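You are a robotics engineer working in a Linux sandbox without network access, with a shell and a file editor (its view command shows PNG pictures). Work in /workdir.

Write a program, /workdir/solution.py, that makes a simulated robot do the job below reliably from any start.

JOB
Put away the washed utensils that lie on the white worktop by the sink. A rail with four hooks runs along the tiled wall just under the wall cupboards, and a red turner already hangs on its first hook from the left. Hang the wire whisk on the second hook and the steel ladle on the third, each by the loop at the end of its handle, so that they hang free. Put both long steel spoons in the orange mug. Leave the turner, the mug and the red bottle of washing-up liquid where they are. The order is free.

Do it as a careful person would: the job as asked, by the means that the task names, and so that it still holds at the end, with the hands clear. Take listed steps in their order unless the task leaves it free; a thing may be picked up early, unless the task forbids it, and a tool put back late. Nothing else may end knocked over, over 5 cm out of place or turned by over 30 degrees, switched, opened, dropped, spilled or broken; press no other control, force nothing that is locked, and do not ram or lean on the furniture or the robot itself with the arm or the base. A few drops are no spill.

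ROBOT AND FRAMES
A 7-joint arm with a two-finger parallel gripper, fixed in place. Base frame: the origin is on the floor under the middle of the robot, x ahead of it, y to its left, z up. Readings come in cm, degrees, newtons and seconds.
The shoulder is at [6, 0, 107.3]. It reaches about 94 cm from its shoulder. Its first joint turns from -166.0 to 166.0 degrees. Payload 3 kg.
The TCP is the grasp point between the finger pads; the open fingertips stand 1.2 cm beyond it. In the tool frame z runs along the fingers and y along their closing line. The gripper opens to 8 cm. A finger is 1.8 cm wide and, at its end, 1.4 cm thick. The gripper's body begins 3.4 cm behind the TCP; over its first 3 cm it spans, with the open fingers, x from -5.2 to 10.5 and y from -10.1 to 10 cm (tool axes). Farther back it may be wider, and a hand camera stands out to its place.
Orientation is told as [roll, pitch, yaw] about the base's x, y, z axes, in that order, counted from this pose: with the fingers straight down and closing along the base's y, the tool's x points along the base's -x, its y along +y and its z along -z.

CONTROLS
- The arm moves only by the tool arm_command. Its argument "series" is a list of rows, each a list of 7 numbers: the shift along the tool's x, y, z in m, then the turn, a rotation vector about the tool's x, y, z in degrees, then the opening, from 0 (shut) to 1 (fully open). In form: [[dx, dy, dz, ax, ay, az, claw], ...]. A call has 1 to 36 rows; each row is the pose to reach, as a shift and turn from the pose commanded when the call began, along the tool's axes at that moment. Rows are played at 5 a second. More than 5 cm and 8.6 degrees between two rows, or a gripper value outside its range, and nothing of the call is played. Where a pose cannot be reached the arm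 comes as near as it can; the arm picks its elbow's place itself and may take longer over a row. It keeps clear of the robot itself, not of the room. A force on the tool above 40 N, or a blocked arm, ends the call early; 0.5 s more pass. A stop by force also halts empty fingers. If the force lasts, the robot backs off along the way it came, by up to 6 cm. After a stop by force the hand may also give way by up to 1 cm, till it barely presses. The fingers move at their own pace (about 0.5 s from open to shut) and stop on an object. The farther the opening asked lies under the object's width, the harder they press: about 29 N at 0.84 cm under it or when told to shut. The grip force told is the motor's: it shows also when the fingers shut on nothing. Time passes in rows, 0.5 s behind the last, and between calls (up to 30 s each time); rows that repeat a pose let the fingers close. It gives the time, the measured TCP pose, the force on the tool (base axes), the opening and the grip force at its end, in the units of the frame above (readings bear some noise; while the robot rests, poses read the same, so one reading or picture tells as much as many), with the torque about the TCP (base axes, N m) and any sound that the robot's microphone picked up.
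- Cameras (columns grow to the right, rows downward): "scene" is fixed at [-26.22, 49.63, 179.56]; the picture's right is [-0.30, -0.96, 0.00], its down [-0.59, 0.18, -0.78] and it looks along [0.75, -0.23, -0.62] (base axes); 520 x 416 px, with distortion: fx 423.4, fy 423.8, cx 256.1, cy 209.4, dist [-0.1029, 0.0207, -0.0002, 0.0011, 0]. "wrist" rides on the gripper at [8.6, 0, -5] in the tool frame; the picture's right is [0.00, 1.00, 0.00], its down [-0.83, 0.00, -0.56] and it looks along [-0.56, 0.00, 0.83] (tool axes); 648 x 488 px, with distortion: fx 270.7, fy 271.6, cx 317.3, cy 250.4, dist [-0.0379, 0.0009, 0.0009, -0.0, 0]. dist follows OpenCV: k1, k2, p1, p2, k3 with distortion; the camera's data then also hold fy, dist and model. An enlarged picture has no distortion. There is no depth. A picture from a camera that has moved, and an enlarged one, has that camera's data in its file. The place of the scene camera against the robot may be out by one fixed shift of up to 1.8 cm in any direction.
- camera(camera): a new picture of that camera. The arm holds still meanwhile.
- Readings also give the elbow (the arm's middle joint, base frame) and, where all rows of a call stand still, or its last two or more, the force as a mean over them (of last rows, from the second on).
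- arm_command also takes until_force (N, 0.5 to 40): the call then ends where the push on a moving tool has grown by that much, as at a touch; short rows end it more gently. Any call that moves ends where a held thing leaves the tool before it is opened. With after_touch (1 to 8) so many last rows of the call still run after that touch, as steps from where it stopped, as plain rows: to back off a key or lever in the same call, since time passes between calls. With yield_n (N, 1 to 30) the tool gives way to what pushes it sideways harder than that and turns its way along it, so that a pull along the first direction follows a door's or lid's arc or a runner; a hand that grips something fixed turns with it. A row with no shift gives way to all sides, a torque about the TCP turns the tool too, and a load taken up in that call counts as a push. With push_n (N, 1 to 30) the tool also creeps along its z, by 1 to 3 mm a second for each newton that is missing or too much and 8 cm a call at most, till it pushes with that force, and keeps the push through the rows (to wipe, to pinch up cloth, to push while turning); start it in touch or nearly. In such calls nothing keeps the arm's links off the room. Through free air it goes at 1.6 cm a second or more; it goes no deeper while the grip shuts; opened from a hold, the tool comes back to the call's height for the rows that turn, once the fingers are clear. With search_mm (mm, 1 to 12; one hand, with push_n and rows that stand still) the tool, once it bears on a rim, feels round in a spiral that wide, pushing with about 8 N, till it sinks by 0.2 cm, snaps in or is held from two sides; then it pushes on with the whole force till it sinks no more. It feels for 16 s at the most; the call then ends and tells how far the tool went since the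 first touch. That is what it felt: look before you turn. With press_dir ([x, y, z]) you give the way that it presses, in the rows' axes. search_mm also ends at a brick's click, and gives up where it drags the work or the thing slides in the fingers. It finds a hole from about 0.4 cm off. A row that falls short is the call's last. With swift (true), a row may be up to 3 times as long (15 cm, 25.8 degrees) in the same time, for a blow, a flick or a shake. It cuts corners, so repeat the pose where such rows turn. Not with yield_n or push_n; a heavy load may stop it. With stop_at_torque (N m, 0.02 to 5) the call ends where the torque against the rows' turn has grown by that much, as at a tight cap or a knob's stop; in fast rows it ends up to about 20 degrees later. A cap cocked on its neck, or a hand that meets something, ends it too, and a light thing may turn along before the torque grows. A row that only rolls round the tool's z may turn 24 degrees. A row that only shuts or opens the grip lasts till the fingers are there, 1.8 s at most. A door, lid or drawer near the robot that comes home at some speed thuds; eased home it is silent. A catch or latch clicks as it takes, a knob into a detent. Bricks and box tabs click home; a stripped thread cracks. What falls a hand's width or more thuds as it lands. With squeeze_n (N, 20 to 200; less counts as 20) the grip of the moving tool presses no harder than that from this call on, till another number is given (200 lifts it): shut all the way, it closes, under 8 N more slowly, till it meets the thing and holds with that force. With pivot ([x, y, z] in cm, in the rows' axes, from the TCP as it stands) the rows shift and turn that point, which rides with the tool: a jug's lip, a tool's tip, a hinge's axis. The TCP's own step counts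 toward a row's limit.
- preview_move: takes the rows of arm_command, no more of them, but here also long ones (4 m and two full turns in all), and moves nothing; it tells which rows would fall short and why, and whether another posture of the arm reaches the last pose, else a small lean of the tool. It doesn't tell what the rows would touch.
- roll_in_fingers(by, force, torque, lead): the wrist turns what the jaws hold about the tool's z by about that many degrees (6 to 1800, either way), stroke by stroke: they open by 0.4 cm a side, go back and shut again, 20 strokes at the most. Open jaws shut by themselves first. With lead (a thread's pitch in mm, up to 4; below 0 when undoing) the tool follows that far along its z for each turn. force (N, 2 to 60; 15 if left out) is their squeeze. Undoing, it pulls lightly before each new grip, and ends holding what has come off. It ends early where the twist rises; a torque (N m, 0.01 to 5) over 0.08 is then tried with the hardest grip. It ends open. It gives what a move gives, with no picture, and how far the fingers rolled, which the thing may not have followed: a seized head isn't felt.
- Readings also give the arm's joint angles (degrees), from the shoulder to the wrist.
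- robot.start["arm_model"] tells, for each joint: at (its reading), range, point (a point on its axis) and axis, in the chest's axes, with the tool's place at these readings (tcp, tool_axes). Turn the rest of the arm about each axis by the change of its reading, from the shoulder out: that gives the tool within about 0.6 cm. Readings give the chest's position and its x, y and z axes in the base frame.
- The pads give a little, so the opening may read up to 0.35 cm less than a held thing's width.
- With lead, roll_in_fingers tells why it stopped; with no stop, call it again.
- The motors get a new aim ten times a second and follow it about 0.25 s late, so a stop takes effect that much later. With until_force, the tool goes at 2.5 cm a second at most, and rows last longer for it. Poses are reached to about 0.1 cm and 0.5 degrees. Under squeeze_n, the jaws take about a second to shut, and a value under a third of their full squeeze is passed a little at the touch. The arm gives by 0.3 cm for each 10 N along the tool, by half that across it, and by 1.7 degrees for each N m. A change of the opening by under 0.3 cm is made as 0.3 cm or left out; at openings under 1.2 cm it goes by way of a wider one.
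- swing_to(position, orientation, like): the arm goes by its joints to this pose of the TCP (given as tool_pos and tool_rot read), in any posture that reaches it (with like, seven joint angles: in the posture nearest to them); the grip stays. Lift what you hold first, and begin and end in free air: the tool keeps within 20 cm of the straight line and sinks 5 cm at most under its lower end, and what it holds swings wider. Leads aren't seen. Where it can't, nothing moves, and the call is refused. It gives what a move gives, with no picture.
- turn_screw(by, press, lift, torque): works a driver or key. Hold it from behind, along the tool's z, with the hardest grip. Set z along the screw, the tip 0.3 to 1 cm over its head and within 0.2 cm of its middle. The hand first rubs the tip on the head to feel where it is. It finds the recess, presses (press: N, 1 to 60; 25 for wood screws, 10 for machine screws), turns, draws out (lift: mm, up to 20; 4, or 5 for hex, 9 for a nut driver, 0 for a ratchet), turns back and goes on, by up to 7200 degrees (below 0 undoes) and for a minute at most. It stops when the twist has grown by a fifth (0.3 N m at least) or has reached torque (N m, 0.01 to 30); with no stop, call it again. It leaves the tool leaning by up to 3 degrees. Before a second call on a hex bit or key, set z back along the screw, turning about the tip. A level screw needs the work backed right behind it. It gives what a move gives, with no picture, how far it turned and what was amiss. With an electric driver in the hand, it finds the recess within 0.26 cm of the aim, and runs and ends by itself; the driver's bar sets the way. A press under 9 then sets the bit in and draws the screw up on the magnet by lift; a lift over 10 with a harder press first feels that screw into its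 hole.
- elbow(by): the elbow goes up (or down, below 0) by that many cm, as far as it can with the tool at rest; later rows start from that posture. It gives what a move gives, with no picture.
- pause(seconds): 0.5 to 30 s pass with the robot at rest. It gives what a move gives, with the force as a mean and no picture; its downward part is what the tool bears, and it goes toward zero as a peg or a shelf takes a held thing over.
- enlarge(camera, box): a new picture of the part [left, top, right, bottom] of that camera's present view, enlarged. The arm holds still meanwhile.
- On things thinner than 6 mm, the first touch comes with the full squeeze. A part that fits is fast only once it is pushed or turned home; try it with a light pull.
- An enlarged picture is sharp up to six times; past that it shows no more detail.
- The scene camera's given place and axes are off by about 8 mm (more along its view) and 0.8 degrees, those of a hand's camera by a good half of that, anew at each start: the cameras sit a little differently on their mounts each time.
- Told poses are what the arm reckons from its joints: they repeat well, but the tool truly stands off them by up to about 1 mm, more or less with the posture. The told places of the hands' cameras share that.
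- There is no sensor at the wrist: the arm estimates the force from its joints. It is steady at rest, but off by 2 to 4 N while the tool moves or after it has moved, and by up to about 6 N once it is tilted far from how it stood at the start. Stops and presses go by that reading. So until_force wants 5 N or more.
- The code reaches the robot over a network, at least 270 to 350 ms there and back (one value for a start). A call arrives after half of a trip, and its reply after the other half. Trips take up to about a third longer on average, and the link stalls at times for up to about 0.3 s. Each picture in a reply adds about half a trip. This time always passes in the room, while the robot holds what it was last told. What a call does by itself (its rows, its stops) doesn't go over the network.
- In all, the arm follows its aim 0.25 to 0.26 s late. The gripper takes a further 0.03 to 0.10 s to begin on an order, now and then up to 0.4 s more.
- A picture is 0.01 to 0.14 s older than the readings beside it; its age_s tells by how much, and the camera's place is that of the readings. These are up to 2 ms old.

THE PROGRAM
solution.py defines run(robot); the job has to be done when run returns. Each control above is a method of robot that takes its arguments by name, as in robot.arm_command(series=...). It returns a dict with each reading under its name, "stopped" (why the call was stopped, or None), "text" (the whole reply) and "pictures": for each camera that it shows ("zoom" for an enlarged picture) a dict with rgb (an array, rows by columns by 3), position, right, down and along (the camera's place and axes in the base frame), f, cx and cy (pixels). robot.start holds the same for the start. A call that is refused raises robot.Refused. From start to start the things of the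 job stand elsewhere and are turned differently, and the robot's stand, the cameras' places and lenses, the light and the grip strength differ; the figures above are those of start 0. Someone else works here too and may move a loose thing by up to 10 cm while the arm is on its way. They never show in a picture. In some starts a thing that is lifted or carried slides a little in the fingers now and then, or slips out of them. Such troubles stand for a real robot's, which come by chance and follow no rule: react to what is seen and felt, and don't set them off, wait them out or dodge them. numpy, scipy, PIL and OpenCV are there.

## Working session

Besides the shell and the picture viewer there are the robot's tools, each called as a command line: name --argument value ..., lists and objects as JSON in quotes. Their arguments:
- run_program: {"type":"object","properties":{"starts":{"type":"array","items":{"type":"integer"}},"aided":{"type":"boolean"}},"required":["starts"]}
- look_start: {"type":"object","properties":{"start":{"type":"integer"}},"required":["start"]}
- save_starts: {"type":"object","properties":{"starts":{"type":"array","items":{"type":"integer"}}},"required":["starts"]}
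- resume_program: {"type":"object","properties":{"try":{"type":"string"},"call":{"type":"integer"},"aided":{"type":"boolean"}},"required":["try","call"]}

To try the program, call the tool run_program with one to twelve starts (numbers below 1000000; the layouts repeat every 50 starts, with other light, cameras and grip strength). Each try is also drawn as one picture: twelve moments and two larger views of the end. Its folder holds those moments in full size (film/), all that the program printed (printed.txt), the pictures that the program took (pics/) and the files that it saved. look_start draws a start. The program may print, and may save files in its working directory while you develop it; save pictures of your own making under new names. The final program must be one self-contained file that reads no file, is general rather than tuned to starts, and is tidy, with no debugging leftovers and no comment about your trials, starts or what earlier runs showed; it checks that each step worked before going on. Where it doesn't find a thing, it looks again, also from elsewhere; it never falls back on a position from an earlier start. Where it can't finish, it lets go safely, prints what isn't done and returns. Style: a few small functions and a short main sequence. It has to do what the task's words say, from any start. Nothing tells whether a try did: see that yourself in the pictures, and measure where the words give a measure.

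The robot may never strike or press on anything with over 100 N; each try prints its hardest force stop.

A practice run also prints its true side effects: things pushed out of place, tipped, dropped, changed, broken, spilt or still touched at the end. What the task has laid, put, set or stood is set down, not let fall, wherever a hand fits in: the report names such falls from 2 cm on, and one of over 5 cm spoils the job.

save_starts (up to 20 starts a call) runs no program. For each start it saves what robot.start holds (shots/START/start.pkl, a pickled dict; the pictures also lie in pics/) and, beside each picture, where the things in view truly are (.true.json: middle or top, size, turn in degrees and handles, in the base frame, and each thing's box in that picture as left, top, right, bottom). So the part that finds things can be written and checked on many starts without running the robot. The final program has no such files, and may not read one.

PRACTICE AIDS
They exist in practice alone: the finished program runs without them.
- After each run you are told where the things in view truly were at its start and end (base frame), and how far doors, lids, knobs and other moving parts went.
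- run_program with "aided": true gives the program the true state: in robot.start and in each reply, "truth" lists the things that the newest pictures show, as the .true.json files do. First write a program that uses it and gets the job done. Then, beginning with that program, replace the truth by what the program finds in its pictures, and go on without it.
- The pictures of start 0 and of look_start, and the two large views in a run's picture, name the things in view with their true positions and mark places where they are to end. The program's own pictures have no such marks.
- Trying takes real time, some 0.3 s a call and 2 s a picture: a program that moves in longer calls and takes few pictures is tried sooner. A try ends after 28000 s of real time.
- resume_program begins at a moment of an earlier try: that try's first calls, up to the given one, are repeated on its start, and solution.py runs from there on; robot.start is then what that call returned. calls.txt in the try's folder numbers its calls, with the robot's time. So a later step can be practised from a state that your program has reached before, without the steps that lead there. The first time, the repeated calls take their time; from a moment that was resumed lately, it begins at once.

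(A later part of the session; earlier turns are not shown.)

```bash
cd /workdir && cat src/c_arm.py src/d_view.py
```

```text
# ---------------------------------------------------------------- moving

NO_BALLS = np.zeros((0, 4))
MOST_ELBOW_LEAN = 0.55                                 # the sine of it; farther out the robot picks postures of its own
OVER_THINGS = WORKTOP + 9                              # between places the hand keeps above all that lies about


def connect(ends, free):
    """A chain of postures between two, by two random trees that grow together."""
    trees = [[[end]] for end in ends]
    for attempt in range(1500):
        sample = ends[0] + RANDOM.random() * (ends[1] - ends[0]) + RANDOM.normal(0, min(8 + attempt / 3, 60), 7)
        sample, reached = np.clip(sample, LOWEST, HIGHEST), []
        for tree in trees:
            branch = min(tree, key=lambda way: np.linalg.norm(way[-1] - sample))
            nearer = branch[-1] + 20 * unit(sample - branch[-1] + 1e-9)
            if free(branch[-1], sample):
                tree.append(branch + [sample])
                reached.append(tree[-1])
            elif free(branch[-1], nearer):
                tree.append(branch + [nearer])
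        if len(reached) == 2:
            return reached[0] + reached[1][-2::-1]
    raise Failed("no free way for the arm")


def shortened(way, free):
    """The chain of postures, with its corners left out or pulled in as far as there is room."""
    for _ in range(30 * len(way)):
        k = RANDOM.integers(1, len(way) - 1)
        corner = way[k] + RANDOM.random(7) ** 2 * ((way[k - 1] + way[k + 1]) / 2 - way[k])
        if len(way) > 3 and free(way[k - 1], way[k + 1]):
            del way[k]
        elif free(way[k - 1], corner, way[k + 1]):
            way[k] = corner
    return way


class Arm:
    """The robot, with what is known of the room round it."""

    def __init__(self, robot):
        self.robot = robot
        self.base = np.eye(4)                          # the robot's place in the kitchen
        self.mount = np.eye(4)                         # the hand camera's true place, seen from its told one
        self.clutter = {}                              # balls round each loose thing, by name
        self.holding, self.held = None, np.eye(4)      # the name of the held thing and its pose in the tool's frame
        self.load = NO_BALLS                           # balls round it, in the same frame
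        self.refused = []                              # postures that the robot would not go to
        self.reading = robot.start
        self.told = self.measured()                    # the pose last commanded, in the robot's frame
        self.opening = min(8.0, self.width)

    def measured(self):
        axes = Rotation.from_euler("xyz", self.reading["tool_rot"], degrees=True).as_matrix() @ FINGERS_DOWN
        return pose(self.reading["tool_pos"], axes)

    tool = property(lambda self: self.base @ self.measured())
    aim = property(lambda self: self.base @ self.told)
    joints = property(lambda self: np.array(self.reading["joint angles"], float))
    width = property(lambda self: self.reading["gripper_width"])

    @contextlib.contextmanager
    def allowing(self, name):
        """For a while, let the hand come to the named thing."""
        balls = self.clutter.pop(name)
        try:
            yield
        finally:
            self.clutter[name] = balls

    def tool_for(self, place):
        """The tool's pose that puts the held thing in this one."""
        return place @ np.linalg.inv(self.held)

    def gap(self, balls, boxes=FURNITURE):
        """For n sets of balls, the room that each leaves."""
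        around = np.vstack([carry_balls(self.base, STAND_BALLS[4:]), *self.clutter.values()])
        return np.minimum(gap_to_boxes(balls, boxes), gap_to_balls(balls, around))

    def hand_room(self, tools, opening=None):
        """For n poses of the tool, the room round the hand and its load.  Only the fingers may touch the worktop."""
        fingers = np.vstack([finger_balls(self.opening if opening is None else opening), self.load])
        return np.minimum(self.gap(placed(tools, HAND_BALLS)), self.gap(placed(tools, fingers), FURNITURE[2:]) + 0.3)

    def room(self, joints, opening=None, above=0):
        """For n postures, the room round the arm, its hand and its load; the last two also keep above a height."""
        links = link_poses(self.base, joints)
        limbs = {k: placed(links[:, k], balls) for k, balls in ARM_BALLS.items()}
        hand, load = placed(links[:, 7], np.vstack([HAND_BALLS, finger_balls(self.opening)])), placed(links[:, 7], self.load)
        trunk = np.concatenate([limbs[2], placed(np.tile(self.base, (len(links), 1, 1)), STAND_BALLS[:4])], 1)
        return np.min([self.hand_room(links[:, 7], opening), self.gap(np.concatenate([*limbs.values()], 1)) - 1,
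                       gap_to_balls(np.concatenate([limbs[5], hand], 1), trunk) - 1,
                       gap_to_balls(load, np.concatenate([trunk, limbs[3], limbs[4]], 1)),
                       np.concatenate([hand, load], 1).dot([0, 0, 1, -1]).min(1) - above,
                       60 * (MOST_ELBOW_LEAN - np.abs(links[:, 3, 2, 2])),
                       *[np.abs(joints - posture).max(1) / 4 - 2 for posture in self.refused]], 0)

    def ranked(self, tools, costs, opening=None):
        """The numbers of those poses that are free and within reach, the cheapest and most comfortable first."""
        tools = np.array(tools)
        wrist = tools[:, :3, 3] - WRIST_TO_TCP * tools[:, :3, 2] - carry(self.base, SHOULDER)
        reach = np.hypot((wrist * tools[:, :3, 2]).sum(1), np.linalg.norm(np.cross(wrist, tools[:, :3, 2]), axis=1) - LINKS[6][0])
        room = self.hand_room(tools, opening)
        costs = costs + 2 * np.exp(-np.maximum(room, 0)) + np.exp((np.abs(reach - 47) - 23) / 2)
        return [k for k in np.argsort(costs) if room[k] > 0.4 and 22 < reach[k] < 70.8]

    def plan(self, ways, opening=None):
        """Of the ways, which come best first, an early one that the arm follows with ease: its number and first posture."""
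        options = []
        for number, way in enumerate(ways):
            if options and len(options) > 4 * (min(options)[0] - 1):
                break
            poses = [T for A, B in zip(way, way[1:]) for T in glide(A, B, 3, 10)]
            if self.hand_room(np.array([way[0], *poses]), opening).min() > 0.3:
                starts = self.postures(way[0])
                paths = self.follow(starts[self.room(starts, opening) > 0.3][:12], poses)
                rooms = np.array([self.room(path, opening).min() for path in paths])
                costs = [self.strain(path).max() + np.abs(path[0] - self.joints).mean() / 100 for path in paths] + np.exp(-rooms)
                if (rooms > 0.3).any():
                    best = np.argmin(costs + 99 * (rooms <= 0.3))
                    options.append((costs[best] + len(options) / 10, number, paths[best][0]))
        if not options:
            raise Failed("the arm can't get there")
        note("planned", len(options), *min(options))
        return min(options)[1:]

    def postures(self, goal, count=60):
        """Postures that put the tool at the goal, the handiest first."""
        seeds = RANDOM.uniform(LOWEST, HIGHEST, (count, 7))
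        reach = carry(np.linalg.inv(self.base), goal[:3, 3]) - SHOULDER
        seeds[:, :3] = RANDOM.normal((np.degrees(np.arctan2(reach[1], reach[0])), 10, 0), (35, 30, 45), (count, 3))
        seeds[0] = self.joints
        joints, there = solve_joints(self.base, goal, np.clip(seeds, LOWEST, HIGHEST))
        joints = joints[there]
        return joints[np.argsort(self.strain(joints) + np.abs(joints - self.joints).mean(1) / 100)]

    def strain(self, joints):
        """How near postures are to the joints' limits, to a straight wrist and to a dropped elbow."""
        slack = np.minimum(joints - LOWEST, HIGHEST - joints)
        elbow = link_poses(self.base, joints)[:, 3, 2, 3]
        return np.exp(-slack / 8).sum(1) + np.exp(-(joints[:, 5] / 12) ** 2) / 2 + (140 - elbow) / 25

    def follow(self, starts, poses):
        """The postures that the arm passes through along the poses, from each of the starts from which it can."""
        paths = starts[:, None]
        for goal in poses:
            joints, there = solve_joints(self.base, goal, paths[:, -1], 12)
            paths = np.hstack([paths, joints[:, None]])[there & (np.abs(joints - paths[:, -1]).max(1) < 30)]
        return paths

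    def route(self, goal):
        """Postures on a free way from the present one to the goal."""
        ends = np.array([self.joints, goal])
        at_ends = self.room(ends, above=OVER_THINGS)

        def free(*corners):
            line = np.vstack([np.linspace(a, b, int(np.abs(b - a).max() / 2) + 2) for a, b in zip(corners, corners[1:])])
            from_ends = np.abs(line[:, None] - ends).max(2)
            return (self.room(line, above=OVER_THINGS) > np.minimum(3, (at_ends - 0.3 + from_ends / 12).min(1))).all()

        return ends if free(*ends) else shortened(connect(ends, free), free)

    def swing(self, start, goal):
        """Go straight in the joints, in steps that are the shorter the less room there is; tells whether the arm did."""
        line = np.linspace(start, goal, 9)
        tools = link_poses(np.eye(4), line)[:, 7]
        places = tools[:, :3, 3]
        bulge = np.linalg.norm(places - np.linspace(places[0], places[-1], 9), axis=1).max()
        if np.abs(goal - start).max() > max(22, 4 * self.room(line).min()) or bulge > 6 or places[:, 2].min() < places[[0, -1], 2].min() - 2:
            return self.swing(start, line[4]) and self.swing(line[4], goal)
        with contextlib.suppress(self.robot.Refused):
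            angles = Rotation.from_matrix(tools[-1, :3, :3] @ FINGERS_DOWN).as_euler("xyz", degrees=True)
            self.reading = self.robot.swing_to(position=places[-1].tolist(), orientation=angles.tolist(), like=goal.tolist())
            self.arrived(tools[-1])
            if np.abs(self.joints - goal)[3:].max() < 8:
                return True
        note("refused", start, goal, self.joints)
        self.refused.append(goal)
        return False

    def arrived(self, told, may_stop=False):
        off = as_six(between(told, self.measured()))
        short = np.linalg.norm(off[:3]) > 0.8 or np.linalg.norm(off[3:]) > 4
        self.told = self.measured() if self.reading["stopped"] or short else told
        if (self.reading["stopped"] or short) and not may_stop:
            raise Failed(f"the arm stopped: {self.reading['stopped'] or 'short of its aim'}")

    def travel(self, goal):
        for _ in range(4):
            way = self.route(goal)
            if all(self.swing(start, end) for start, end in zip(way, way[1:])):
                return
        raise Failed("the arm refuses to go there")

    def move(self, *poses, step=4.0, swivel=8.0, openings=(), **options):
        """Take the tool through the poses in straight lines, then the fingers through the openings."""
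        rows = [(T, self.opening) for A, B in zip((self.aim, *poses), poses) for T in glide(A, B, step, swivel)]
        rows += [(poses[-1] if poses else self.aim, opening) for opening in openings]
        self.opening = rows[-1][1]
        for k in range(0, len(rows), 36):
            series = [[*(as_six(between(self.aim, T)) / (100, 100, 100, 1, 1, 1)), opening / 8] for T, opening in rows[k:k + 36]]
            self.reading = self.robot.arm_command(series=np.array(series).tolist(), **options)
            self.arrived(between(self.base, rows[k:k + 36][-1][0]), "until_force" in options)
            if self.reading["stopped"]:
                break

    def release(self, openings, distance):
        """Open the fingers step by step, draw the hand straight back and open it fully."""
        self.move(openings=openings)
        self.holding, self.load = None, NO_BALLS
        self.move(back(self.aim, distance), step=1.5, openings=[8, 8])

    def look(self, points=None, margin=1.0):
        """A picture from the hand camera, enlarged round the points if any are given."""
        if points is None:
            return View(self, self.robot.camera(camera="wrist")["pictures"]["wrist"])
        start = self.robot.start["pictures"]["wrist"]
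        size = np.array(start["rgb"].shape[1::-1])
        seen = carry(np.linalg.inv(self.tool @ self.lens), np.atleast_2d(points))
        pixels = start["f"] * seen[:, :2] / seen[:, 2:] + (start["cx"], start["cy"])
        half = np.ptp(pixels, axis=0) / 2 + margin * start["f"] / seen[:, 2].min()
        half = size * np.clip((half / size).max(), 1 / 12, 0.499)
        middle = np.clip((pixels.max(0) + pixels.min(0)) / 2, half, size - half)
        box = np.r_[middle - half, middle + half].round().astype(int).tolist()
        return View(self, self.robot.enlarge(camera="wrist", box=box)["pictures"]["zoom"])

    @property
    def lens(self):
        """The hand camera's pose in the tool's frame."""
        start = self.robot.start
        axes = Rotation.from_euler("xyz", start["tool_rot"], degrees=True).as_matrix() @ FINGERS_DOWN
        return between(pose(start["tool_pos"], axes), camera_pose(start["pictures"]["wrist"])) @ self.mount

    def face(self, target, eyes, rolls=range(0, 360, 30)):
        """Go where the hand camera looks at the target from the first of the eyes that it can get to."""
        for eye in eyes:
            along = unit(np.subtract(target, eye))
            right = unit(np.cross(along, Z + 0.01 * X))
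            upright = pose(eye, np.c_[right, np.cross(along, right), along])
            joints = np.vstack([self.postures(upright @ turn(Z, roll) @ turn(X, -12) @ np.linalg.inv(self.lens), 8) for roll in rolls])
            joints = joints[self.room(joints, above=OVER_THINGS) > 2]
            if len(joints):
                return self.travel(joints[np.argmin(self.strain(joints) + np.abs(joints - self.joints).mean(1) / 25)])
        raise Failed("no free place to look from")


# ---------------------------------------------------------------- seeing

def camera_pose(picture):
    axes = np.column_stack([picture[k] for k in ("right", "down", "along")])
    return pose(picture["position"], Rotation.from_matrix(axes).as_matrix())


class View:
    """A picture from the hand camera, without distortion and with the hand itself masked out."""

    def __init__(self, arm, picture):
        self.arm, self.told, self.tool, self.cache = arm, camera_pose(picture), arm.measured(), {}
        self.riding = False
        self.focal = np.array([picture["f"], picture.get("fy", picture["f"])])
        self.centre = np.array([picture["cx"], picture["cy"]])
        self.rgb = np.ascontiguousarray(picture["rgb"])
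        if "dist" in picture:
            K = np.r_[np.c_[np.diag(self.focal), self.centre], [Z]]
            self.rgb = cv2.undistort(self.rgb, K, np.array(picture["dist"], float))
        self.shade = np.log(self.rgb.mean(2, dtype=np.float32) + 12)
        self.mask = np.ones(self.shade.shape, np.uint8)
        self.hide(carry_balls(arm.tool, ball_row((2.5, -9, -4.4, 1.15), (2.5, 9, -4.4, 1.15), 37)))
        self.with_fingers = self.mask
        self.hide(carry_balls(arm.tool, finger_balls(arm.width)))

    @property
    def pose(self):
        return (np.linalg.inv(self.tool) if self.riding else self.arm.base) @ self.told @ self.arm.mount

    def in_hand(self):
        """The same view in the tool's frame, for the fingers and what they hold."""
        twin = copy.copy(self)
        twin.riding, twin.mask, twin.cache = True, self.with_fingers, {}
        return twin

    def in_colour(self):
        """The same view with orange for dark."""
        twin, logs = copy.copy(self), np.log(self.rgb.astype(np.float32) + 12)
        twin.shade, twin.cache = (logs[..., 2] - logs[..., 0]) / 2, {}
        return twin

    def hide(self, balls):
        """Leave out what these balls cover."""
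        self.mask, self.cache = self.mask.copy(), {}
        for pixel, depth, radius in zip(*self.project(balls[:, :3]), balls[:, 3]):
            if depth > 1:
                cv2.circle(self.mask, tuple(pixel.astype(int)), int((radius + 0.5) * self.focal[0] / depth), 0, -1)

    def project(self, points):
        """Pixels and depths of points."""
        seen = carry(np.linalg.inv(self.pose), points)
        return self.focal * seen[..., :2] / np.maximum(seen[..., 2:], 0.01) + self.centre, seen[..., 2]

    def sample(self, image, points):
        """What an image that goes with this view holds at a 2-D array of points; 0 out of view."""
        pixels = np.clip(self.project(points)[0], -9, 9999).astype(np.float32)
        return cv2.remap(image, pixels, None, cv2.INTER_LINEAR)

    def shows(self, points):
        """The share of the points that are in view."""
        return self.sample(self.mask, np.reshape(points, (1, -1, 3))).mean()

    def slopes(self, blur):
        """The gradient of the brightness less its soft part, which shadows make, measured against the contrast nearby."""
        if blur not in self.cache:
            sharp = self.shade - ndimage.gaussian_filter(self.shade, 2.5 * blur)
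            slope = np.dstack([ndimage.gaussian_filter(sharp, blur, order) for order in ((0, 1), (1, 0))]) * blur * 1.5
            nearby = np.sqrt(ndimage.gaussian_filter((slope ** 2).sum(2), 3 * blur))
            self.cache[blur] = slope * (self.mask / (nearby + 0.012))[..., None]
        return self.cache[blur]

    def flat_slopes(self, grid):
        """The direction of the brightness's gradient on a level grid."""
        slope = np.dstack([ndimage.gaussian_filter(self.sample(self.shade, grid), 0.8, order) for order in ((1, 0), (0, 1))])
        return slope * cv2.erode(self.sample(self.mask, grid), np.ones((5, 5)))[..., None] / (np.linalg.norm(slope, axis=2, keepdims=True) + 0.025)

    def edge_fit(self, outline, poses, blur, flipped, slack):
        """How well each point of an outline lies on an edge, give or take so many blurs, for each of n poses: n x points.

        A row of an outline is a point on a rod's axis, the rod's direction, and its radius, whose sign picks the
        side.  The thing should be darker than its ground; the reverse counts by the factor 'flipped'."""
        seen = (np.linalg.inv(self.pose) @ poses).astype(np.float32)
        axes, outline = seen[:, :3, :3].transpose(0, 2, 1), outline.astype(np.float32)
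        points = outline[:, :3] @ axes + seen[:, None, :3, 3]
        across = np.cross(outline[:, 3:6] @ axes, points)
        across /= np.linalg.norm(across, axis=2, keepdims=True) + 1e-6
        points += across * outline[:, 6:]
        pixels = self.focal * points[..., :2] / np.maximum(points[..., 2:], 0.01) + self.centre
        outward = across[..., :2] * np.sign(outline[:, 6:]) / (np.linalg.norm(across[..., :2], axis=2, keepdims=True) + 1e-6)
        pixels, best = np.clip(pixels, -999, 9999).astype(np.float32), -9
        for k in np.linspace(-slack, slack, 2 * int(np.ceil(slack / 2)) + 1).tolist():
            slope = cv2.remap(self.slopes(blur), pixels + k * blur * outward, None, cv2.INTER_LINEAR)
            rise = slope[..., 0] * outward[..., 0] + slope[..., 1] * outward[..., 1]
            skew = np.abs(slope[..., 0] * outward[..., 1] - slope[..., 1] * outward[..., 0])
            best = np.maximum(best, (np.maximum(rise, -flipped * rise) - skew) * (1 - (k / (slack + 2)) ** 2))
        return best


def edge(*corners, spacing=0.4):
    """The outline of an edge through the corners, with the darker side on its right as seen from above."""
    return rod(*[(*corner, 1e-4) for corner in corners], spacing=spacing, sides=(1,))


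def rod(*corners, spacing=0.4, sides=(1, -1)):
    """The outline of a round rod through the corners (x, y, z, radius)."""
    corners = np.array(corners, float)
    run = np.r_[0, np.cumsum(np.linalg.norm(np.diff(corners[:, :3], axis=0), axis=1))]
    knots = np.linspace(0, run[-1], int(run[-1] / spacing) + 2)
    line = np.column_stack([np.interp(knots, run, column) for column in corners.T])
    middle, direction = (line[1:] + line[:-1]) / 2, unit(np.diff(line[:, :3], axis=0))
    return np.vstack([np.c_[middle[:, :3], direction, side * middle[:, 3]] for side in sides])


def moved(T, outline):
    return np.c_[carry(T, outline[:, :3]), outline[:, 3:6] @ T[:3, :3].T, outline[:, 6]]


def arc(radius_x, radius_y, first=360, last=0, count=17):
    angles = np.radians(np.linspace(first, last, count))
    return np.c_[radius_x * np.cos(angles), radius_y * np.sin(angles), np.zeros(count)]


def match(views, outline, poses, blur, flipped=0.5, slack=0):
    return np.mean([view.edge_fit(outline, poses, blur, flipped, slack).mean(1) for view in views], 0)


def nudges(sixes):
    poses = np.tile(np.eye(4), (len(sixes), 1, 1))
    poses[:, :3, 3], poses[:, :3, :3] = sixes[:, :3], Rotation.from_rotvec(sixes[:, 3:], degrees=True).as_matrix()
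    return poses


def fit(views, outline, start, spread, blur=1.1, flipped=0.5, tries=4, toll=0.002):
    """The pose near the start at which an outline matches best, and how well.

    It is sought within a spread along and about the start's axes; to go that far along one costs the toll."""
    spread, found = np.asarray(spread, float), []
    pixels = [views[0].project(carry(start @ T, outline[::5, :3]))[0] for T in nudges(RANDOM.normal(0, spread, (20, 6)))]
    widest = np.clip(2 * np.median(np.linalg.norm(np.std(pixels, 0), axis=1)) / blur, 2, 16)
    for attempt in range(tries):
        mean, scatter = RANDOM.normal(0, 0.5 * (attempt > 0), 6), np.eye(6)
        for slack in [*np.geomspace(widest, 2, int(np.log2(widest)))[attempt % 2:], 0]:
            for _ in range(6):
                draws = np.vstack([mean, RANDOM.multivariate_normal(mean, scatter, 120)])
                scores = match(views, outline, start @ nudges(draws * spread), blur, flipped, slack) - (draws ** 2 * toll).sum(1)
                best = draws[np.argsort(-scores)[:15]]
                scatter = 0.15 * scatter + (best - mean).T @ (best - mean) / len(best)
                mean = best.mean(0)
            scatter = 4 * scatter + 0.002 * np.eye(6)
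        found.append((start @ nudge(best[0] * spread), scores.max()))
    return max(found, key=lambda one: one[1])


def flat_grid(corners, height, cell):
    xs, ys = (np.arange(low, high, cell) for low, high in zip(*corners))
    return np.stack(np.meshgrid(xs, ys, [height], indexing="ij"), -1)[:, :, 0]


def search(slopes, grid, outline, yaws, count):
    """The likeliest poses of a flat outline, given the slopes of the brightness on a level grid."""
    cell = grid[1, 0, 0] - grid[0, 0, 0]
    reach = int(np.linalg.norm(outline[:, :2], axis=1).max() / cell + np.abs(outline[:, 6]).max() / cell) + 2
    best, best_yaw = np.zeros(grid.shape[:2]), np.zeros(grid.shape[:2])
    for yaw in yaws:
        turned = moved(turn(Z, yaw), outline)
        outward = np.cross(Z, turned[:, 3:6])
        cells = ((turned[:, :3] + outward * outline[:, 6:]) / cell).round().astype(int) + reach
        stencil = np.zeros((2 * reach + 1, 2 * reach + 1, 3), np.float32)
        stencil[cells[:, 0], cells[:, 1]] = outward * np.sign(outline[:, 6:])
        scores = sum(cv2.filter2D(slopes[..., k], -1, stencil[..., k], borderType=cv2.BORDER_CONSTANT) for k in (0, 1))
        scores /= np.count_nonzero(stencil.any(2))
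        best_yaw[scores > best] = yaw
        best = np.maximum(best, scores)
    found = []
    for _ in range(count):
        j, i = cv2.minMaxLoc(best)[3]
        found.append(pose(grid[i, j]) @ turn(Z, best_yaw[i, j]))
        cv2.circle(best, (j, i), 8, 0, -1)
    return found
```

```bash
cd /workdir && cat src/e_kitchen.py src/f_things.py src/g_survey.py
```

```text
# ---------------------------------------------------------------- the camera's seat and the kitchen's place

PAD = np.array([(0.865, 4.15, 0.92), (0.865, 4.92, 0.92), (0.865, 4.94, -0.6), (0.865, 4.83, -0.6), (-0.865, 4.83, -0.6), (-0.865, 4, -0.6)])
PADS_OUTLINE = np.vstack([edge(*PAD, spacing=0.06), edge(*PAD[::-1] * (1, -1, 1), spacing=0.06)])
KITCHEN_OUTLINE = np.vstack([
    edge((FRONT, 60, WORKTOP), (FRONT, RIGHT_END, WORKTOP), (-26, RIGHT_END, WORKTOP), spacing=2),
    edge(*[(SINK[i], SINK[j], WORKTOP + 0.1) for i, j in ((1, 2), (0, 2), (0, 3), (1, 3))], spacing=1.5),
    edge((-24.2, -67, WORKTOP), (-24.2, -45, WORKTOP), spacing=1.5),
    edge((-37, -86, WORKTOP), (-37, -74, WORKTOP), spacing=1.5)])


def calibrate(arm, views):
    """Find how the hand camera truly sits, from where it sees the pads of the open fingers."""
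    along = pose(axes=arm.lens[:3, :3])
    pads, _ = fit([view.in_hand() for view in views], moved(np.linalg.inv(along), PADS_OUTLINE), along, (0.35, 0.35, 0.5, 0, 0, 0.6), flipped=0)
    arm.mount = arm.mount @ between(arm.lens, along @ between(pads, arm.lens))


def find_kitchen(views):
    """The kitchen's pose in the robot's frame, by the edges of the worktop and of the sink, and how well they match."""
    grid = flat_grid(((-20, -130), (130, 130)), WORKTOP, 1)
    slopes = sum(view.flat_slopes(grid) for view in views)
    middle = pose((-45, -20, WORKTOP))
    guesses = search(slopes, grid, moved(np.linalg.inv(middle), KITCHEN_OUTLINE), np.arange(-60, 150, 1.5), 6)
    return max((refine_kitchen(views, guess @ np.linalg.inv(middle)) for guess in guesses), key=lambda found: found[1])


def refine_kitchen(views, guess):
    middle = pose((-45, -20, 0))
    outline = KITCHEN_OUTLINE - np.r_[middle[:3, 3], np.zeros(4)]
    found, score = fit(views, outline, guess @ middle, (0.8, 0.8, 0, 0, 0, 0.8), flipped=0, tries=1)
    return found @ np.linalg.inv(middle), score



# ---------------------------------------------------------------- the things

class Kind:
    """A kind of thing.  Its origin is at the end of its handle, and its x axis points out of that end."""

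    def __init__(self, outline, balls, height, pitch, end=None, width=0.0):
        self.outline, self.balls = np.vstack(outline), np.vstack(balls)
        self.height, self.lying = WORKTOP + height, turn(Y, pitch)
        self.end, self.width = end and np.vstack(end), width     # the outline of what shows in the hand; the width where it is gripped
        self.opening = width + 1.8


def strip(*corners, spacing=0.4):
    """The outline of a flat strip, given the corners of its left edge with x growing."""
    return np.vstack([edge(*corners, spacing=spacing), edge(*np.array(corners[::-1]) * (1, -1, 1), spacing=spacing)])


WHISK = Kind([rod((-11.3, 0, 0, 1.03), (-1, 0, 0, 1.03)), edge((-0.8, 0.9, 0), (-0.8, -0.9, 0), spacing=0.15),
              rod((-26.3, 0, 0, 2.35), (-24, 0, 0, 2.75), (-22, 0, 0, 2.55), (-20, 0, 0, 2.1), (-16, 0, 0, 1.15), (-12, 0, 0, 0.6), spacing=0.6)],
             [ball_row((-3, 0, 0, 1.1), (-16, 0, 0, 1.1), 8), ball_row((-19, 0, 0, 2), (-25, 0, 0, 3.2), 4)], 0.98, 4.1,
             [rod((-5, 0, 0, 1.04), (-1.1, 0, 0, 1.04), spacing=0.1),
              strip((-1.1, 1.04, 0), (-0.97, 1.02, 0), (-0.85, 0.92, 0), (-0.6, 0.5, 0), (-0.54, 0.2, 0), spacing=0.04),
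              strip((-0.2, 0.11, 0.17), (0.5, 0.1, 0.17), spacing=0.05), strip((0.52, 0.09, 0.17), (0.58, 0.01, 0.17), spacing=0.007)], 2.08)
WHISK_LOOP = np.vstack([rod((-0.6, 0, -0.43, 0.1), *np.c_[carry(turn(X, 90), arc(0.5, 0.5, -90, 90, 9)), np.full(9, 0.1)], (-0.6, 0, 0.43, 0.1), spacing=0.06),
                        rod((-6, 0, 0, 1.04), (-1.1, 0, 0, 1.04), spacing=0.12)])
LADLE_STRIP = [(-15, 0.565, 0.87), (-13, 0.6, 0.87), (-11, 0.645, 0.87), (-9, 0.695, 0.87), (-8.3, 0.72, 0.87)]
LADLE = Kind([strip((-22, 0.5, 1.1), (-17.4, 0.53, 0.9), *LADLE_STRIP, (-5, 0.83, 0.87), (-2.4, 0.96, 0.87), (0.3, 1.02, 0.87)),
              edge((0.9, 0.9, 0.4), (0.9, -0.9, 0.4), spacing=0.15), rod((-27.8, 0, 5.1, 3.7), (-25.5, 0, 5.45, 4.1), spacing=0.2)],
             [ball_row((-3, 0, 0.9, 1), (-24, 0, 1.2, 1), 12), carry_balls(pose((-27, 0, 5.3)) @ turn(Y, 82), np.c_[arc(2.3, 2.3, count=7), np.full(7, 2.3)])], 1.6, -5.3,
             [strip(*LADLE_STRIP, spacing=0.1)], 1.17)
SPOON = Kind([strip((-15.8, 0.29, 0), (0, 0.46, 0), spacing=0.5), moved(pose((-18.35, 0, 0)), edge(*arc(2.58, 1.98, 345, 15), spacing=0.3)),
              edge((0, 0.46, 0), (0, -0.46, 0), spacing=0.15)],
             [ball_row((-0.4, 0, 0, 0.5), (-15.4, 0, 0, 0.5), 16), np.c_[arc(1.8, 1.2, count=9) - (18.35, 0, 0), np.full(9, 0.8)]], 0.3, 1.2,
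             [strip((-3, 0.43, 0), (0, 0.46, 0), spacing=0.06), edge((0, 0.46, 0), (0, -0.46, 0), spacing=0.03)], 0.82)
MUG_HANDLE = np.array([(4.2, 0, -1.5, 0.55), (6.4, 0, -1.5, 0.55), (7.3, 0, -2.6, 0.55), (7.2, 0, -5, 0.55), (6, 0, -6.6, 0.55), (4.2, 0, -7, 0.55)])
MUG = Kind([rod(*np.c_[arc(3.88, 3.88, count=49), np.full(49, 0.18)], spacing=0.2), rod((0, 0, -8, 3.9), (0, 0, -0.5, 4)), rod(*MUG_HANDLE, spacing=0.25)],
           [np.c_[arc(3.3, 3.3, count=13) - (0, 0, z), np.full(13, 1)] for z in (0.8, 2.8, 4.8, 6.8)] + [MUG_HANDLE + (0, 0, 0, 0.4)], 9.3, 0)
SINK_BOX = [(SINK[0], SINK[2], 0), (SINK[1], SINK[3], 99)]
WORK_AREA = ((FRONT - 12, RIGHT_END - 6), (WALL - 1, 0))


def on_worktop(points, margin):
    balls = np.c_[points, np.full(len(points), margin)]
    return points[:, 0].min() > FRONT + margin and points[:, 1].min() > RIGHT_END + margin and gap_to_boxes(balls, np.array([SINK_BOX])) > 0


def settle(views, kind, guess, spread=1.0, tries=4):
    """The pose near the guess in which a thing lies on the worktop, and how well it matches there."""
    middle = pose(kind.outline[:, :3].mean(0) * (1, 1, 0))
    level = pose((*guess[:2, 3], kind.height)) @ turn(Z, heading(guess[:3, 0]))
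    found, score = fit(views, moved(between(middle, kind.lying), kind.outline), level @ middle, np.array([0.8, 0.4, 0, 0, 0, 2.5]) * spread, tries=tries)
    return found @ between(middle, kind.lying), score


def likeness(views, kind, place):
    """How well a thing in this pose agrees with the views; the weakest quarter of its outline counts most."""
    outline = kind.outline
    shown = sum(view.sample(view.mask, carry(place, outline[None, :, :3]))[0].astype(float) for view in views)
    scores = sum(view.edge_fit(outline, place[None], 1.1, 0.5, 1)[0] for view in views) / np.maximum(shown, 1)
    left = outline[:, 1] + outline[:, 3] * outline[:, 6] > 0
    quarters = 2 * left + (outline[:, 0] > np.median(outline[:, 0]))
    return (scores.mean() + min(scores[quarters == k].mean() for k in range(4))) / 2


def spot(views, kind):
    """The pose in which a thing of this kind most likely lies on the worktop, and how well it matches."""
    grid = flat_grid(WORK_AREA, kind.height + np.median(carry(kind.lying, kind.outline[:, :3])[:, 2]), 0.35)
    bare = gap_to_boxes(np.dstack([grid, np.ones(grid.shape[:2])])[:, :, None], np.r_[FURNITURE[2:], [SINK_BOX]]) > 0
    bare &= (np.abs(grid[..., 0] - FRONT) > 1) & (grid[..., 1] > RIGHT_END + 1)
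    found = [settle([view], kind, guess, 0.6, 1)[0] for view in views
             for guess in search(view.flat_slopes(grid) * bare[..., None], grid, kind.outline, range(0, 360, 3), 3)]
    return max(((place, likeness(views, kind, place)) for place in found), key=lambda one: one[1])


# ---------------------------------------------------------------- taking stock

KINDS = {"mug": MUG, "ladle": LADLE, "first spoon": SPOON, "second spoon": SPOON, "whisk": WHISK}
SURVEYS = [[(-22, -16, -12, 3), (-38, -24, -12, 3), (-38, -48, -12, 3), (-44, -68, -8, 3)],       # spots, and how far aside to look from
           [(-16, -12, -20, -8), (-18, -32, -16, 8), (-42, -18, 0, -8), (-42, -42, 0, 10), (-42, -62, -14, 12)]]


def get_bearings(arm):
    """Find the kitchen, turning the hand on the spot until the worktop is in view."""
    views, found = [], []
    for swivel in (0, -70, -70, 210):
        if swivel:
            arm.move(arm.aim @ turn(Z, swivel / 2), arm.aim @ turn(Z, swivel))
        views.append(arm.look())
        calibrate(arm, views)
        found.append(find_kitchen(views[-1:]))
        if found[-1][1] > 0.55:
            break
    kitchen, score = max(found, key=lambda one: one[1])
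    if score < 0.4:
        raise Failed("the worktop is not in view")
    arm.base = np.linalg.inv(kitchen)


def look_down(arm, spot, height, aside=0 * X):
    """Go where the camera looks down at a spot on the worktop, from as nearly above it as the arm can."""
    spot = np.r_[spot[:2], WORKTOP]
    home = unit(np.r_[(carry(arm.base, SHOULDER) - spot)[:2], 0])
    arm.face(spot, [spot + aside + back * home + (height - back / 4) * Z for back in range(0, 40, 5)])


def survey(arm, names, stations):
    """Look over the whole worktop, and give the poses of those of the named things that are seen to lie there."""
    views = []
    for station in stations:
        look_down(arm, station, 42, (*station[2:], 0))
        views.append(arm.look())
    calibrate(arm, views)
    arm.base = np.linalg.inv(refine_kitchen(views, np.eye(4))[0]) @ arm.base
    places = {}
    for name in names:
        kind = KINDS[name]
        place, score = spot([view.in_colour() for view in views] if kind is MUG else views, kind)
        note("spot", name, score, place[:2, 3], heading(place[:3, 0]))
        if score > 0.4:
            places[name], arm.clutter[name] = place, carry_balls(place, kind.balls)
            for view in views:
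                view.hide(arm.clutter[name])
    return places
```

```bash
cd /workdir && cat src/h_pick.py src/i_hang.py
```

```text
# ---------------------------------------------------------------- picking up and laying down

FINGERTIPS = np.array(list(itertools.product((-0.9, 0.9), (-1, 1), [1.2])))


def grip(along, slant, roll=0.0, height=0.0, swivel=0.0):
    """The tool's pose on a handle, so far from its end, with the camera on the end's side."""
    return pose((-along, 0, height)) @ turn(Z, swivel) @ turn(X, 180 + roll) @ turn(Y, slant)


def grips(kind, place):
    """Ways to take a thing that lies in this pose, with their costs.  The ladle must be held where it balances."""
    roll = roll_of(place)
    if kind is WHISK:
        return [(abs(along - 9) + abs(lean - roll - 5) / 5 - slant / 10, grip(along, slant, lean - roll))
                for along in (8, 9) for slant in (18, 26) for lean in range(-15, 16, 6)]
    if kind is LADLE:
        return [(abs(along - 17) + abs(swivel) / 5 - slant / 5, grip(along, slant, np.clip(roll, -12, 12) - roll, 0.87, swivel))
                for along in (16, 17) for slant in (0, -6) for swivel in (-8, 0, 8)]
    return [(abs(along - 5) / 3 + abs(swivel) / 10 - slant / 10, grip(along, slant - 1.2, 0, 0, swivel))
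            for along in (2, 3, 4, 5, 6) for slant in (0, -10) for swivel in (-15, 0, 15)]


def roll_of(place):
    """By how much a thing is rolled about its handle, from -90 to 90."""
    return np.degrees(np.arctan(place[2, 1] / place[2, 2]))


def on_top(tool, opening):
    """The pose, raised as far as the fingertips need to clear the worktop."""
    lowest = carry(tool, FINGERTIPS * (1, opening / 2 + 1.3, 1))[:, 2].min()
    return pose(max(0, WORKTOP + 0.04 - lowest) * Z) @ tool


def plan_grip(arm, name, place):
    """The handiest grip on a thing, as a pose on the thing, and the posture from which to come down to it."""
    kind = KINDS[name]
    costs, tools = zip(*[(cost, on_top(place @ hold, kind.opening)) for cost, hold in grips(kind, place)])
    with arm.allowing(name):
        order = arm.ranked(tools, costs, kind.opening)
        number, joints = arm.plan([[back(tools[k], 12), tools[k]] for k in order], kind.opening)
    return between(place, tools[order[number]]), joints


def look_closely(arm, name, place, spread=1.0):
    """Where a thing lies now, as seen from here, after a guess."""
    kind = KINDS[name]
    view = arm.look(carry(place, kind.outline[:, :3]), 2 * spread)
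    if arm.holding:
        view.hide(carry_balls(arm.tool @ arm.held, KINDS[arm.holding].balls))
    view = view.in_colour() if kind is MUG else view
    found, _ = settle([view], kind, place, spread)
    score = match([view], kind.outline, found[None], 1.1, slack=2)[0] / max(view.shows(carry(found, kind.outline[:, :3])), 0.25)
    note("close", name, score, as_six(between(place, found)), view.index)
    if score < 0.45:
        raise Failed(f"the {name} is no longer where it was seen")
    arm.clutter[name] = carry_balls(found, kind.balls)
    return found


def find_loop(arm, place):
    """The whisk's pose with its loop in the x-z plane, from a look at the loop from each side."""
    views = []
    for side in (-1, 1):
        look_down(arm, place[:3, 3], 20, carry(place, (-3, side * 11, 0)) * (1, 1, 0) - place[:3, 3] * (1, 1, 0))
        place = look_closely(arm, "whisk", place)
        views.append(arm.look(carry(place, [(0.5, 0, 0), (-3, 0, 0)]), 1.5))
    place = fit(views, WHISK_LOOP, place, (0.2, 0.15, 0.15, 20, 0.5, 1), 2, tries=2)[0]
    place, score = max((fit(views, WHISK_LOOP, place @ turn(X, roll), (0.1, 0.05, 0.05, 10, 0.3, 0.5), 1.5, tries=1) for roll in range(0, 180, 36)),
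                       key=lambda found: found[1])
    note("loop", score, place[:3, 3], roll_of(place), view_ids(views))
    if score < 0.3:
        raise Failed("the whisk's loop can't be made out")
    return place @ turn(X, 180 * (place[2, 2] < 0))


def check_grip(arm, name):
    if abs(arm.width - KINDS[name].width) > 0.4:
        raise Failed(f"the {name} is not between the fingers")


def see_held(arm):
    """Bring the held thing's pose up to date.  It is taken to have slid only where it no longer matches."""
    name, held, kind = arm.holding, arm.held, KINDS[arm.holding]
    check_grip(arm, name)
    view = arm.look(carry(arm.tool @ held, kind.end[:, :3]), 1).in_hand()
    facing = held @ turn(X, np.degrees(np.arctan(held[1, 2] / held[1, 1])))
    pinch = facing @ pose(np.linalg.inv(facing)[:3, 3])
    outline = moved(between(pinch, facing), kind.end)
    for spread, needed in (((0.03, 0.06, 0, 0, 0, 0.4), 0.62), ((0.5 * (kind is not LADLE), 0.06, 0.15, 0, 5, 0.4), 0.5)):
        found, score = fit([view], outline, pinch, spread, 1.2, flipped=1)
        note("held", name, score, as_six(between(pinch, found)), arm.width, view.index)
        if score > needed:
            return take_hold(arm, name, found @ between(pinch, held))
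    raise Failed(f"the {name} has shifted in the fingers")


def take_hold(arm, name, held):
    balls = KINDS[name].balls
    arm.holding, arm.held, arm.load = name, held, carry_balls(held, balls[balls[:, 0] < -5])


def close_on(arm, name, place):
    """Shut the fingers on a thing that lies on the worktop; gives its pose in the tool's frame."""
    kind, roll = KINDS[name], turn(X, roll_of(place))
    hold, joints = plan_grip(arm, name, place)
    arm.travel(joints)
    arm.opening = kind.opening
    for distance, spread in ((4, 1), (0, 0.4)):
        place = look_closely(arm, name, place, spread) @ roll
        tool = on_top(place @ hold, kind.opening)
        arm.move(back(tool, 4))
    arm.move(tool, step=0.7, until_force=10)
    note("down", as_six(between(tool, arm.tool)), arm.reading["ft_force"], arm.reading["stopped"])
    if np.linalg.norm(between(tool, arm.tool)[:3, 3]) > 0.5:
        raise Failed(f"the fingers met something on their way to the {name}")
    arm.move(openings=(0, 0, 0))
    note("grip", arm.width, arm.reading["grip_force"])
    check_grip(arm, name)
    held = between(arm.tool, place)
    held = turn(Z, -heading(held[:3, 0])) @ held
    held[1, 3] = 0
    return held


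def pick(arm, name, place):
    """Lift a thing off the worktop."""
    if name == "whisk":
        place = find_loop(arm, place)
    take_hold(arm, name, close_on(arm, name, place))
    del arm.clutter[name]
    arm.move(pose(2 * Z) @ arm.aim, step=0.7)
    arm.move(pose(11 * Z) @ arm.aim, step=2)
    see_held(arm)


def lay_down(arm):
    """Lay the held thing on a free part of the worktop; the whisk with its loop as upright as the hand can turn it."""
    name, kind = arm.holding, KINDS[arm.holding]
    options = [(np.hypot(x + 35, y + 26) / 10 + abs(yaw) / 90 + abs(roll) / 6,
                pose((x, y, kind.height)) @ turn(Z, yaw) @ pose(13 * X) @ kind.lying @ turn(X, roll))
               for x in range(-45, -24, 5) for y in range(-56, -13, 6) for yaw in (0, 90, -90, 180)
               for roll in (range(-90, 90, 6) if kind is WHISK else [0])]
    costs, places = zip(*[(cost, place) for cost, place in options if on_worktop(carry(place, kind.balls[:, :3]), 4)])
    tools = [on_top(arm.tool_for(place), kind.opening) for place in places]
    order = [k for k in arm.ranked(tools, np.array(costs), kind.opening) if tools[k][2, 2] < -0.5]
    number, joints = arm.plan([[pose(13 * Z) @ tools[k], tools[k]] for k in order], kind.opening)
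    note("lay down", name, as_six(places[order[number]]))
    arm.travel(joints)
    arm.move(pose(5 * Z) @ tools[order[number]])
    arm.move(tools[order[number]], step=0.4, until_force=12)
    arm.clutter[name] = carry_balls(places[order[number]], kind.balls)
    arm.release([kind.opening] * 3, 11)


def free_hand(arm):
    """Lay down what the hand may hold, and open it clear of things."""
    arm.move(openings=[arm.opening] * 2)
    if arm.holding and arm.width > 0.12:
        lay_down(arm)
    elif arm.opening < 8:
        arm.holding, arm.load = None, NO_BALLS
        rooms = arm.hand_room(np.array([back(arm.aim, distance) for distance in range(9)]), 8)
        arm.release([min(8, arm.width + 1.2)] * 2, np.minimum(rooms, 3).argmax() if arm.aim[2, 3] > OVER_THINGS else 9)


# ---------------------------------------------------------------- hanging

SEAT = 142.3                                           # the height of a hook's wire at its lowest
HOOKS = {"whisk": 0, "ladle": -10, "nothing": -20}
HOOK_WIRE = np.array([(-1.4, 0, 1.9), (-1.4, 0, 0.6), (-1.2, 0, 0.2), (-0.75, 0, 0), (0.75, 0, 0), (1.2, 0, 0.2), (1.4, 0, 0.6), (1.4, 0, 4)])
HOOK_OUTLINE = rod(*np.c_[HOOK_WIRE, np.full(8, 0.19)], spacing=0.1)
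HOOK_BALLS = {f"hook for {name}": np.c_[HOOK_WIRE + (0, y, SEAT), np.full(8, 0.3)] for name, y in HOOKS.items()}


def attitude(twist, rise, roll, swing=0):
    """A thing turned from lying with its end towards the wall.  At a roll of 90 the hand is on its right."""
    return turn(Z, twist) @ turn(Y, -rise) @ turn(X, roll) @ turn(Y, -swing)


def hanging(name, side):
    """The pose in which a thing hangs on its hook, with its upper side to the right (1) or to the left (-1)."""
    return attitude(0, 90, side * 90, 10) @ pose(-0.55 * X) if name == "ladle" else pose(-0.2 * Z) @ attitude(0, 90, side * 90)


def find_hook(arm, name):
    """The pose of a thing's hook, from a look at it from each side."""
    hook, views = pose((0, HOOKS[name], SEAT)), []
    for side in (1, -1):
        arm.face(hook[:3, 3] + Z, [carry(hook, (-ahead, side * 13, -3)) for ahead in (14, 17, 21, 26)])
        views.append(arm.look(carry(hook, HOOK_WIRE), 2))
    found, score = fit(views, HOOK_OUTLINE, hook, (0.5, 0.5, 0.2, 0, 0, 0), 1.5, flipped=1)
    note("hook", name, score, found[:3, 3], view_ids(views))
    if score < 0.35:
        raise Failed(f"the hook for the {name} can't be made out")
    return found


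def plan_hanging(arm, hook, way_in, entries, exits):
    """The best attitudes in which to bring a thing to its hook and to let go of it, and the posture to begin in.

    way_in gives the thing's poses for an entry attitude; entries and exits are lists of costs and attitudes."""
    tool = lambda T: arm.tool_for(hook @ T)
    with arm.allowing(f"hook for {arm.holding}"):
        ins = arm.ranked([tool(way_in(turned)[-3]) for _, turned in entries], np.array([cost for cost, _ in entries]))
        outs = arm.ranked([tool(pose(-0.4 * X) @ turned) for _, turned in exits], np.array([cost for cost, _ in exits]))
        pairs = [(entries[ins[i]][1], exits[outs[j]][1]) for i, j in sorted(np.ndindex(min(len(ins), 30), min(len(outs), 30)), key=sum)]
        pairs = [(entry, leaving) for entry, leaving in pairs if entry[:3, 2] @ leaving[:3, 2] > 0]
        number, joints = arm.plan([*map(tool, way_in(entry)), tool(pose(-0.4 * X) @ leaving)] for entry, leaving in pairs)
    note("plan", number, [np.round(as_six(T)[3:]) for T in pairs[number]], joints)
    return (*pairs[number], joints)


def whisk_way(entry):
    """The loop's way: to under the hook's tip, round it in front, over it and down."""
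    outwards = -unit(entry[:3, 0] * (1, 1, 0))
    return [pose(HOOK_WIRE[0] + out * outwards + up * Z) @ entry
            for out, up in ((4, -4), (0, -4), (2, -3.5), (2, 0.7), (0, 0.7), (0, 0.4), (0, -0.9))]


def thread_whisk(arm, hook):
    """Bring the whisk's loop over the hook's tip and try it with a tug; gives the tool's way to swing it down."""
    entries = [((rise / 15) ** 2 + (roll / 15) ** 2 + abs(twist - 30) / 60, attitude(twist, rise, -90 - roll))
               for twist in (15, 30, 45, 60) for rise in (5, 10, 15, 20, 24) for roll in range(-10, 31, 5)]
    exits = [((90 - rise) / 6 + (twist / 30) ** 2 + (swing / 15) ** 2, attitude(twist, rise, -90, swing))
             for twist in (20, 30, 40) for rise in range(35, 76, 5) for swing in (-10, 0, 10, 20)]
    entry, leaving, joints = plan_hanging(arm, hook, whisk_way, entries, exits)
    arm.travel(joints)
    tool = lambda T: arm.tool_for(hook @ T)
    near, under, *around, over, _, threaded = whisk_way(entry)
    see_held(arm)
    views = []
    for way in ([under], around, [over]):
        arm.move(*map(tool, way), step=1.5)
        views.append(arm.look(carry(hook, HOOK_WIRE[:5]), 0.8))
        views[-1].hide(carry_balls(arm.tool @ arm.held, ball_row((-1.3, 0, 0, 0.6), (-8, 0, 0, 0.6), 12)))
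    seen, score = fit(views, HOOK_OUTLINE[HOOK_OUTLINE[:, 0] < 0.5], hook, (0.2, 0.2, 0.1, 0, 0, 0), 1.5, flipped=1)
    note("hook again", score, seen[:3, 3] - hook[:3, 3], view_ids(views))
    hook = seen if score > 0.35 else hook
    for aside in (0, 0.3, -0.3, 0.6, -0.6, 1, -1):
        see_held(arm)
        shift = pose(aside * unit(np.cross(Z, entry[:3, 0])))
        arm.move(tool(shift @ over))
        arm.move(tool(shift @ threaded), step=0.15, until_force=10)
        note("lowered", aside, (arm.tool @ arm.held)[:3, 3] - hook[:3, 3], arm.reading["ft_force"], arm.reading["stopped"])
        if not arm.reading["stopped"]:
            arm.move(tool(shift @ threaded @ pose(-1.3 * X)), step=0.1, until_force=10)
            note("tug", (arm.tool @ arm.held)[:3, 3] - hook[:3, 3], arm.reading["ft_force"], arm.reading["stopped"])
            if arm.reading["stopped"]:
                break
        arm.move(pose(1.8 * Z) @ arm.aim, step=0.5)
    else:
        arm.move(*map(tool, (over, *around[::-1], near)), step=1.5)
        raise Failed("the whisk's loop would not go over its hook")
    hook = pose(np.clip(aside, -0.6, 0.6) / 2 * unit(np.cross(Z, entry[:3, 0]))) @ hook
    swing = [entry @ nudge(as_six(between(entry, leaving)) * share) for share in np.linspace(0, 1, 9)]
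    bend = [(-1.4, 0, 1)] + [(-0.75 - 0.65 * np.cos(angle), 0, 0.65 - 0.65 * np.sin(angle)) for angle in np.radians(np.linspace(10, 75, 8))]
    return [tool(pose(point) @ turned) for point, turned in zip(bend, swing)]


def ladle_way(entry, aside=0.0):
    """From the front to above the hook, sideways till the handle leans on the wire, and down along it."""
    def leaning(x, z, press):
        place = pose((x + aside, 0, z)) @ entry @ pose(-0.75 * X)
        return pose((carry(np.linalg.inv(place), (-1, 0, 0.7))[2] - 0.56 - press) / entry[1, 2] * Y) @ place
    high = 2.7 + 2 * entry[2, 0]
    return [leaning(*step) for step in ((-5, high, -1.3), (-0.4, high, -1.3), (-0.4, high, 0.4), (0.2, 2.2, 0.4), (0, -1.2, 0.3))]


def thread_ladle(arm, hook):
    """Lower the ladle's bent end over the hook till the hook bears it; gives the tool's way to swing it down."""
    entries = [((90 - rise) / 10 + (twist / 10) ** 2 + ((swing - 10) / 20) ** 2, attitude(side * twist, rise, side * 90, swing))
               for side in (1, -1) for twist in (0, -6, -12) for rise in range(45, 81, 5) for swing in (0, 10, 20, 30)]
    exits = [((90 - rise) / 10 + (twist / 20) ** 2 + ((swing - 10) / 10) ** 2, attitude(side * twist, rise, side * 90, swing))
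             for side in (1, -1) for twist in (0, -10, -20, -30) for rise in range(40, 81, 5) for swing in (5, 10, 15, 20)]
    entry, leaving, joints = plan_hanging(arm, hook, ladle_way, entries, exits)
    arm.travel(joints)
    tool = lambda T: arm.tool_for(hook @ T)
    for aside in (0, -0.3, 0.3):
        see_held(arm)
        front, *over, low = ladle_way(entry, aside)
        arm.move(*map(tool, (front, *over)), step=0.7)
        arm.move(tool(low), step=0.15, until_force=10)
        arch = carry(np.linalg.inv(hook) @ arm.tool @ arm.held, 0.75 * X)
        note("lowered", aside, arch, arm.reading["ft_force"], arm.reading["stopped"], "expected", 0.19 + 1.02 * entry[0, 0])
        if arm.reading["stopped"] and arch[2] < 1.3 + entry[0, 0]:
            break
        arm.move(*map(tool, (*over[::-1], front)), step=0.7)
    else:
        raise Failed("the ladle would not catch on its hook")
    with contextlib.suppress(Failed):
        see_held(arm)
    arch = carry(np.linalg.inv(hook) @ arm.tool @ arm.held, 0.75 * X) + 0.2 * Z
    return [tool(pose(arch) @ T @ pose(-0.75 * X)) for T in [entry, *glide(entry, leaving, 1, 3)]]


def hang(arm, hook):
    """Hang the held thing on its hook and take the hand away; gives the pose in which it should hang."""
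    name = arm.holding
    way = (thread_whisk if name == "whisk" else thread_ladle)(arm, hook)
    with contextlib.suppress(Failed):                  # on the hook as it is, it may as well swing down by itself
        arm.move(*way, step=0.5, swivel=4)
    note("swung", arm.reading["ft_force"], arm.reading["stopped"])
    place = hook @ hanging(name, -np.sign((arm.tool @ arm.held)[1, 2]))
    arm.clutter[name] = carry_balls(place, KINDS[name].balls)
    arm.release([*np.arange(arm.width + 0.3, 8, 0.35), 8], 6)
    return place


def see_hanging(arm, name, place):
    """Whether a thing hangs on its hook, by a look from the front or else from a side."""
    kind, middle = KINDS[name], carry(place, -12 * X)
    for aside in (10, -10):
        arm.face(middle, [middle + (-ahead, aside * place[1, 2], 0) for ahead in (30, 35, 40)])
        view = arm.look(carry(place, kind.outline[:, :3]), 2)
        found, score = fit([view], kind.outline, place, (0.3, 0.5, 0.5, 0, 2, 2), flipped=1)
        note("hangs", name, score, as_six(between(place, found)), view.index)
        if score > 0.45:
            return True
    return False
```

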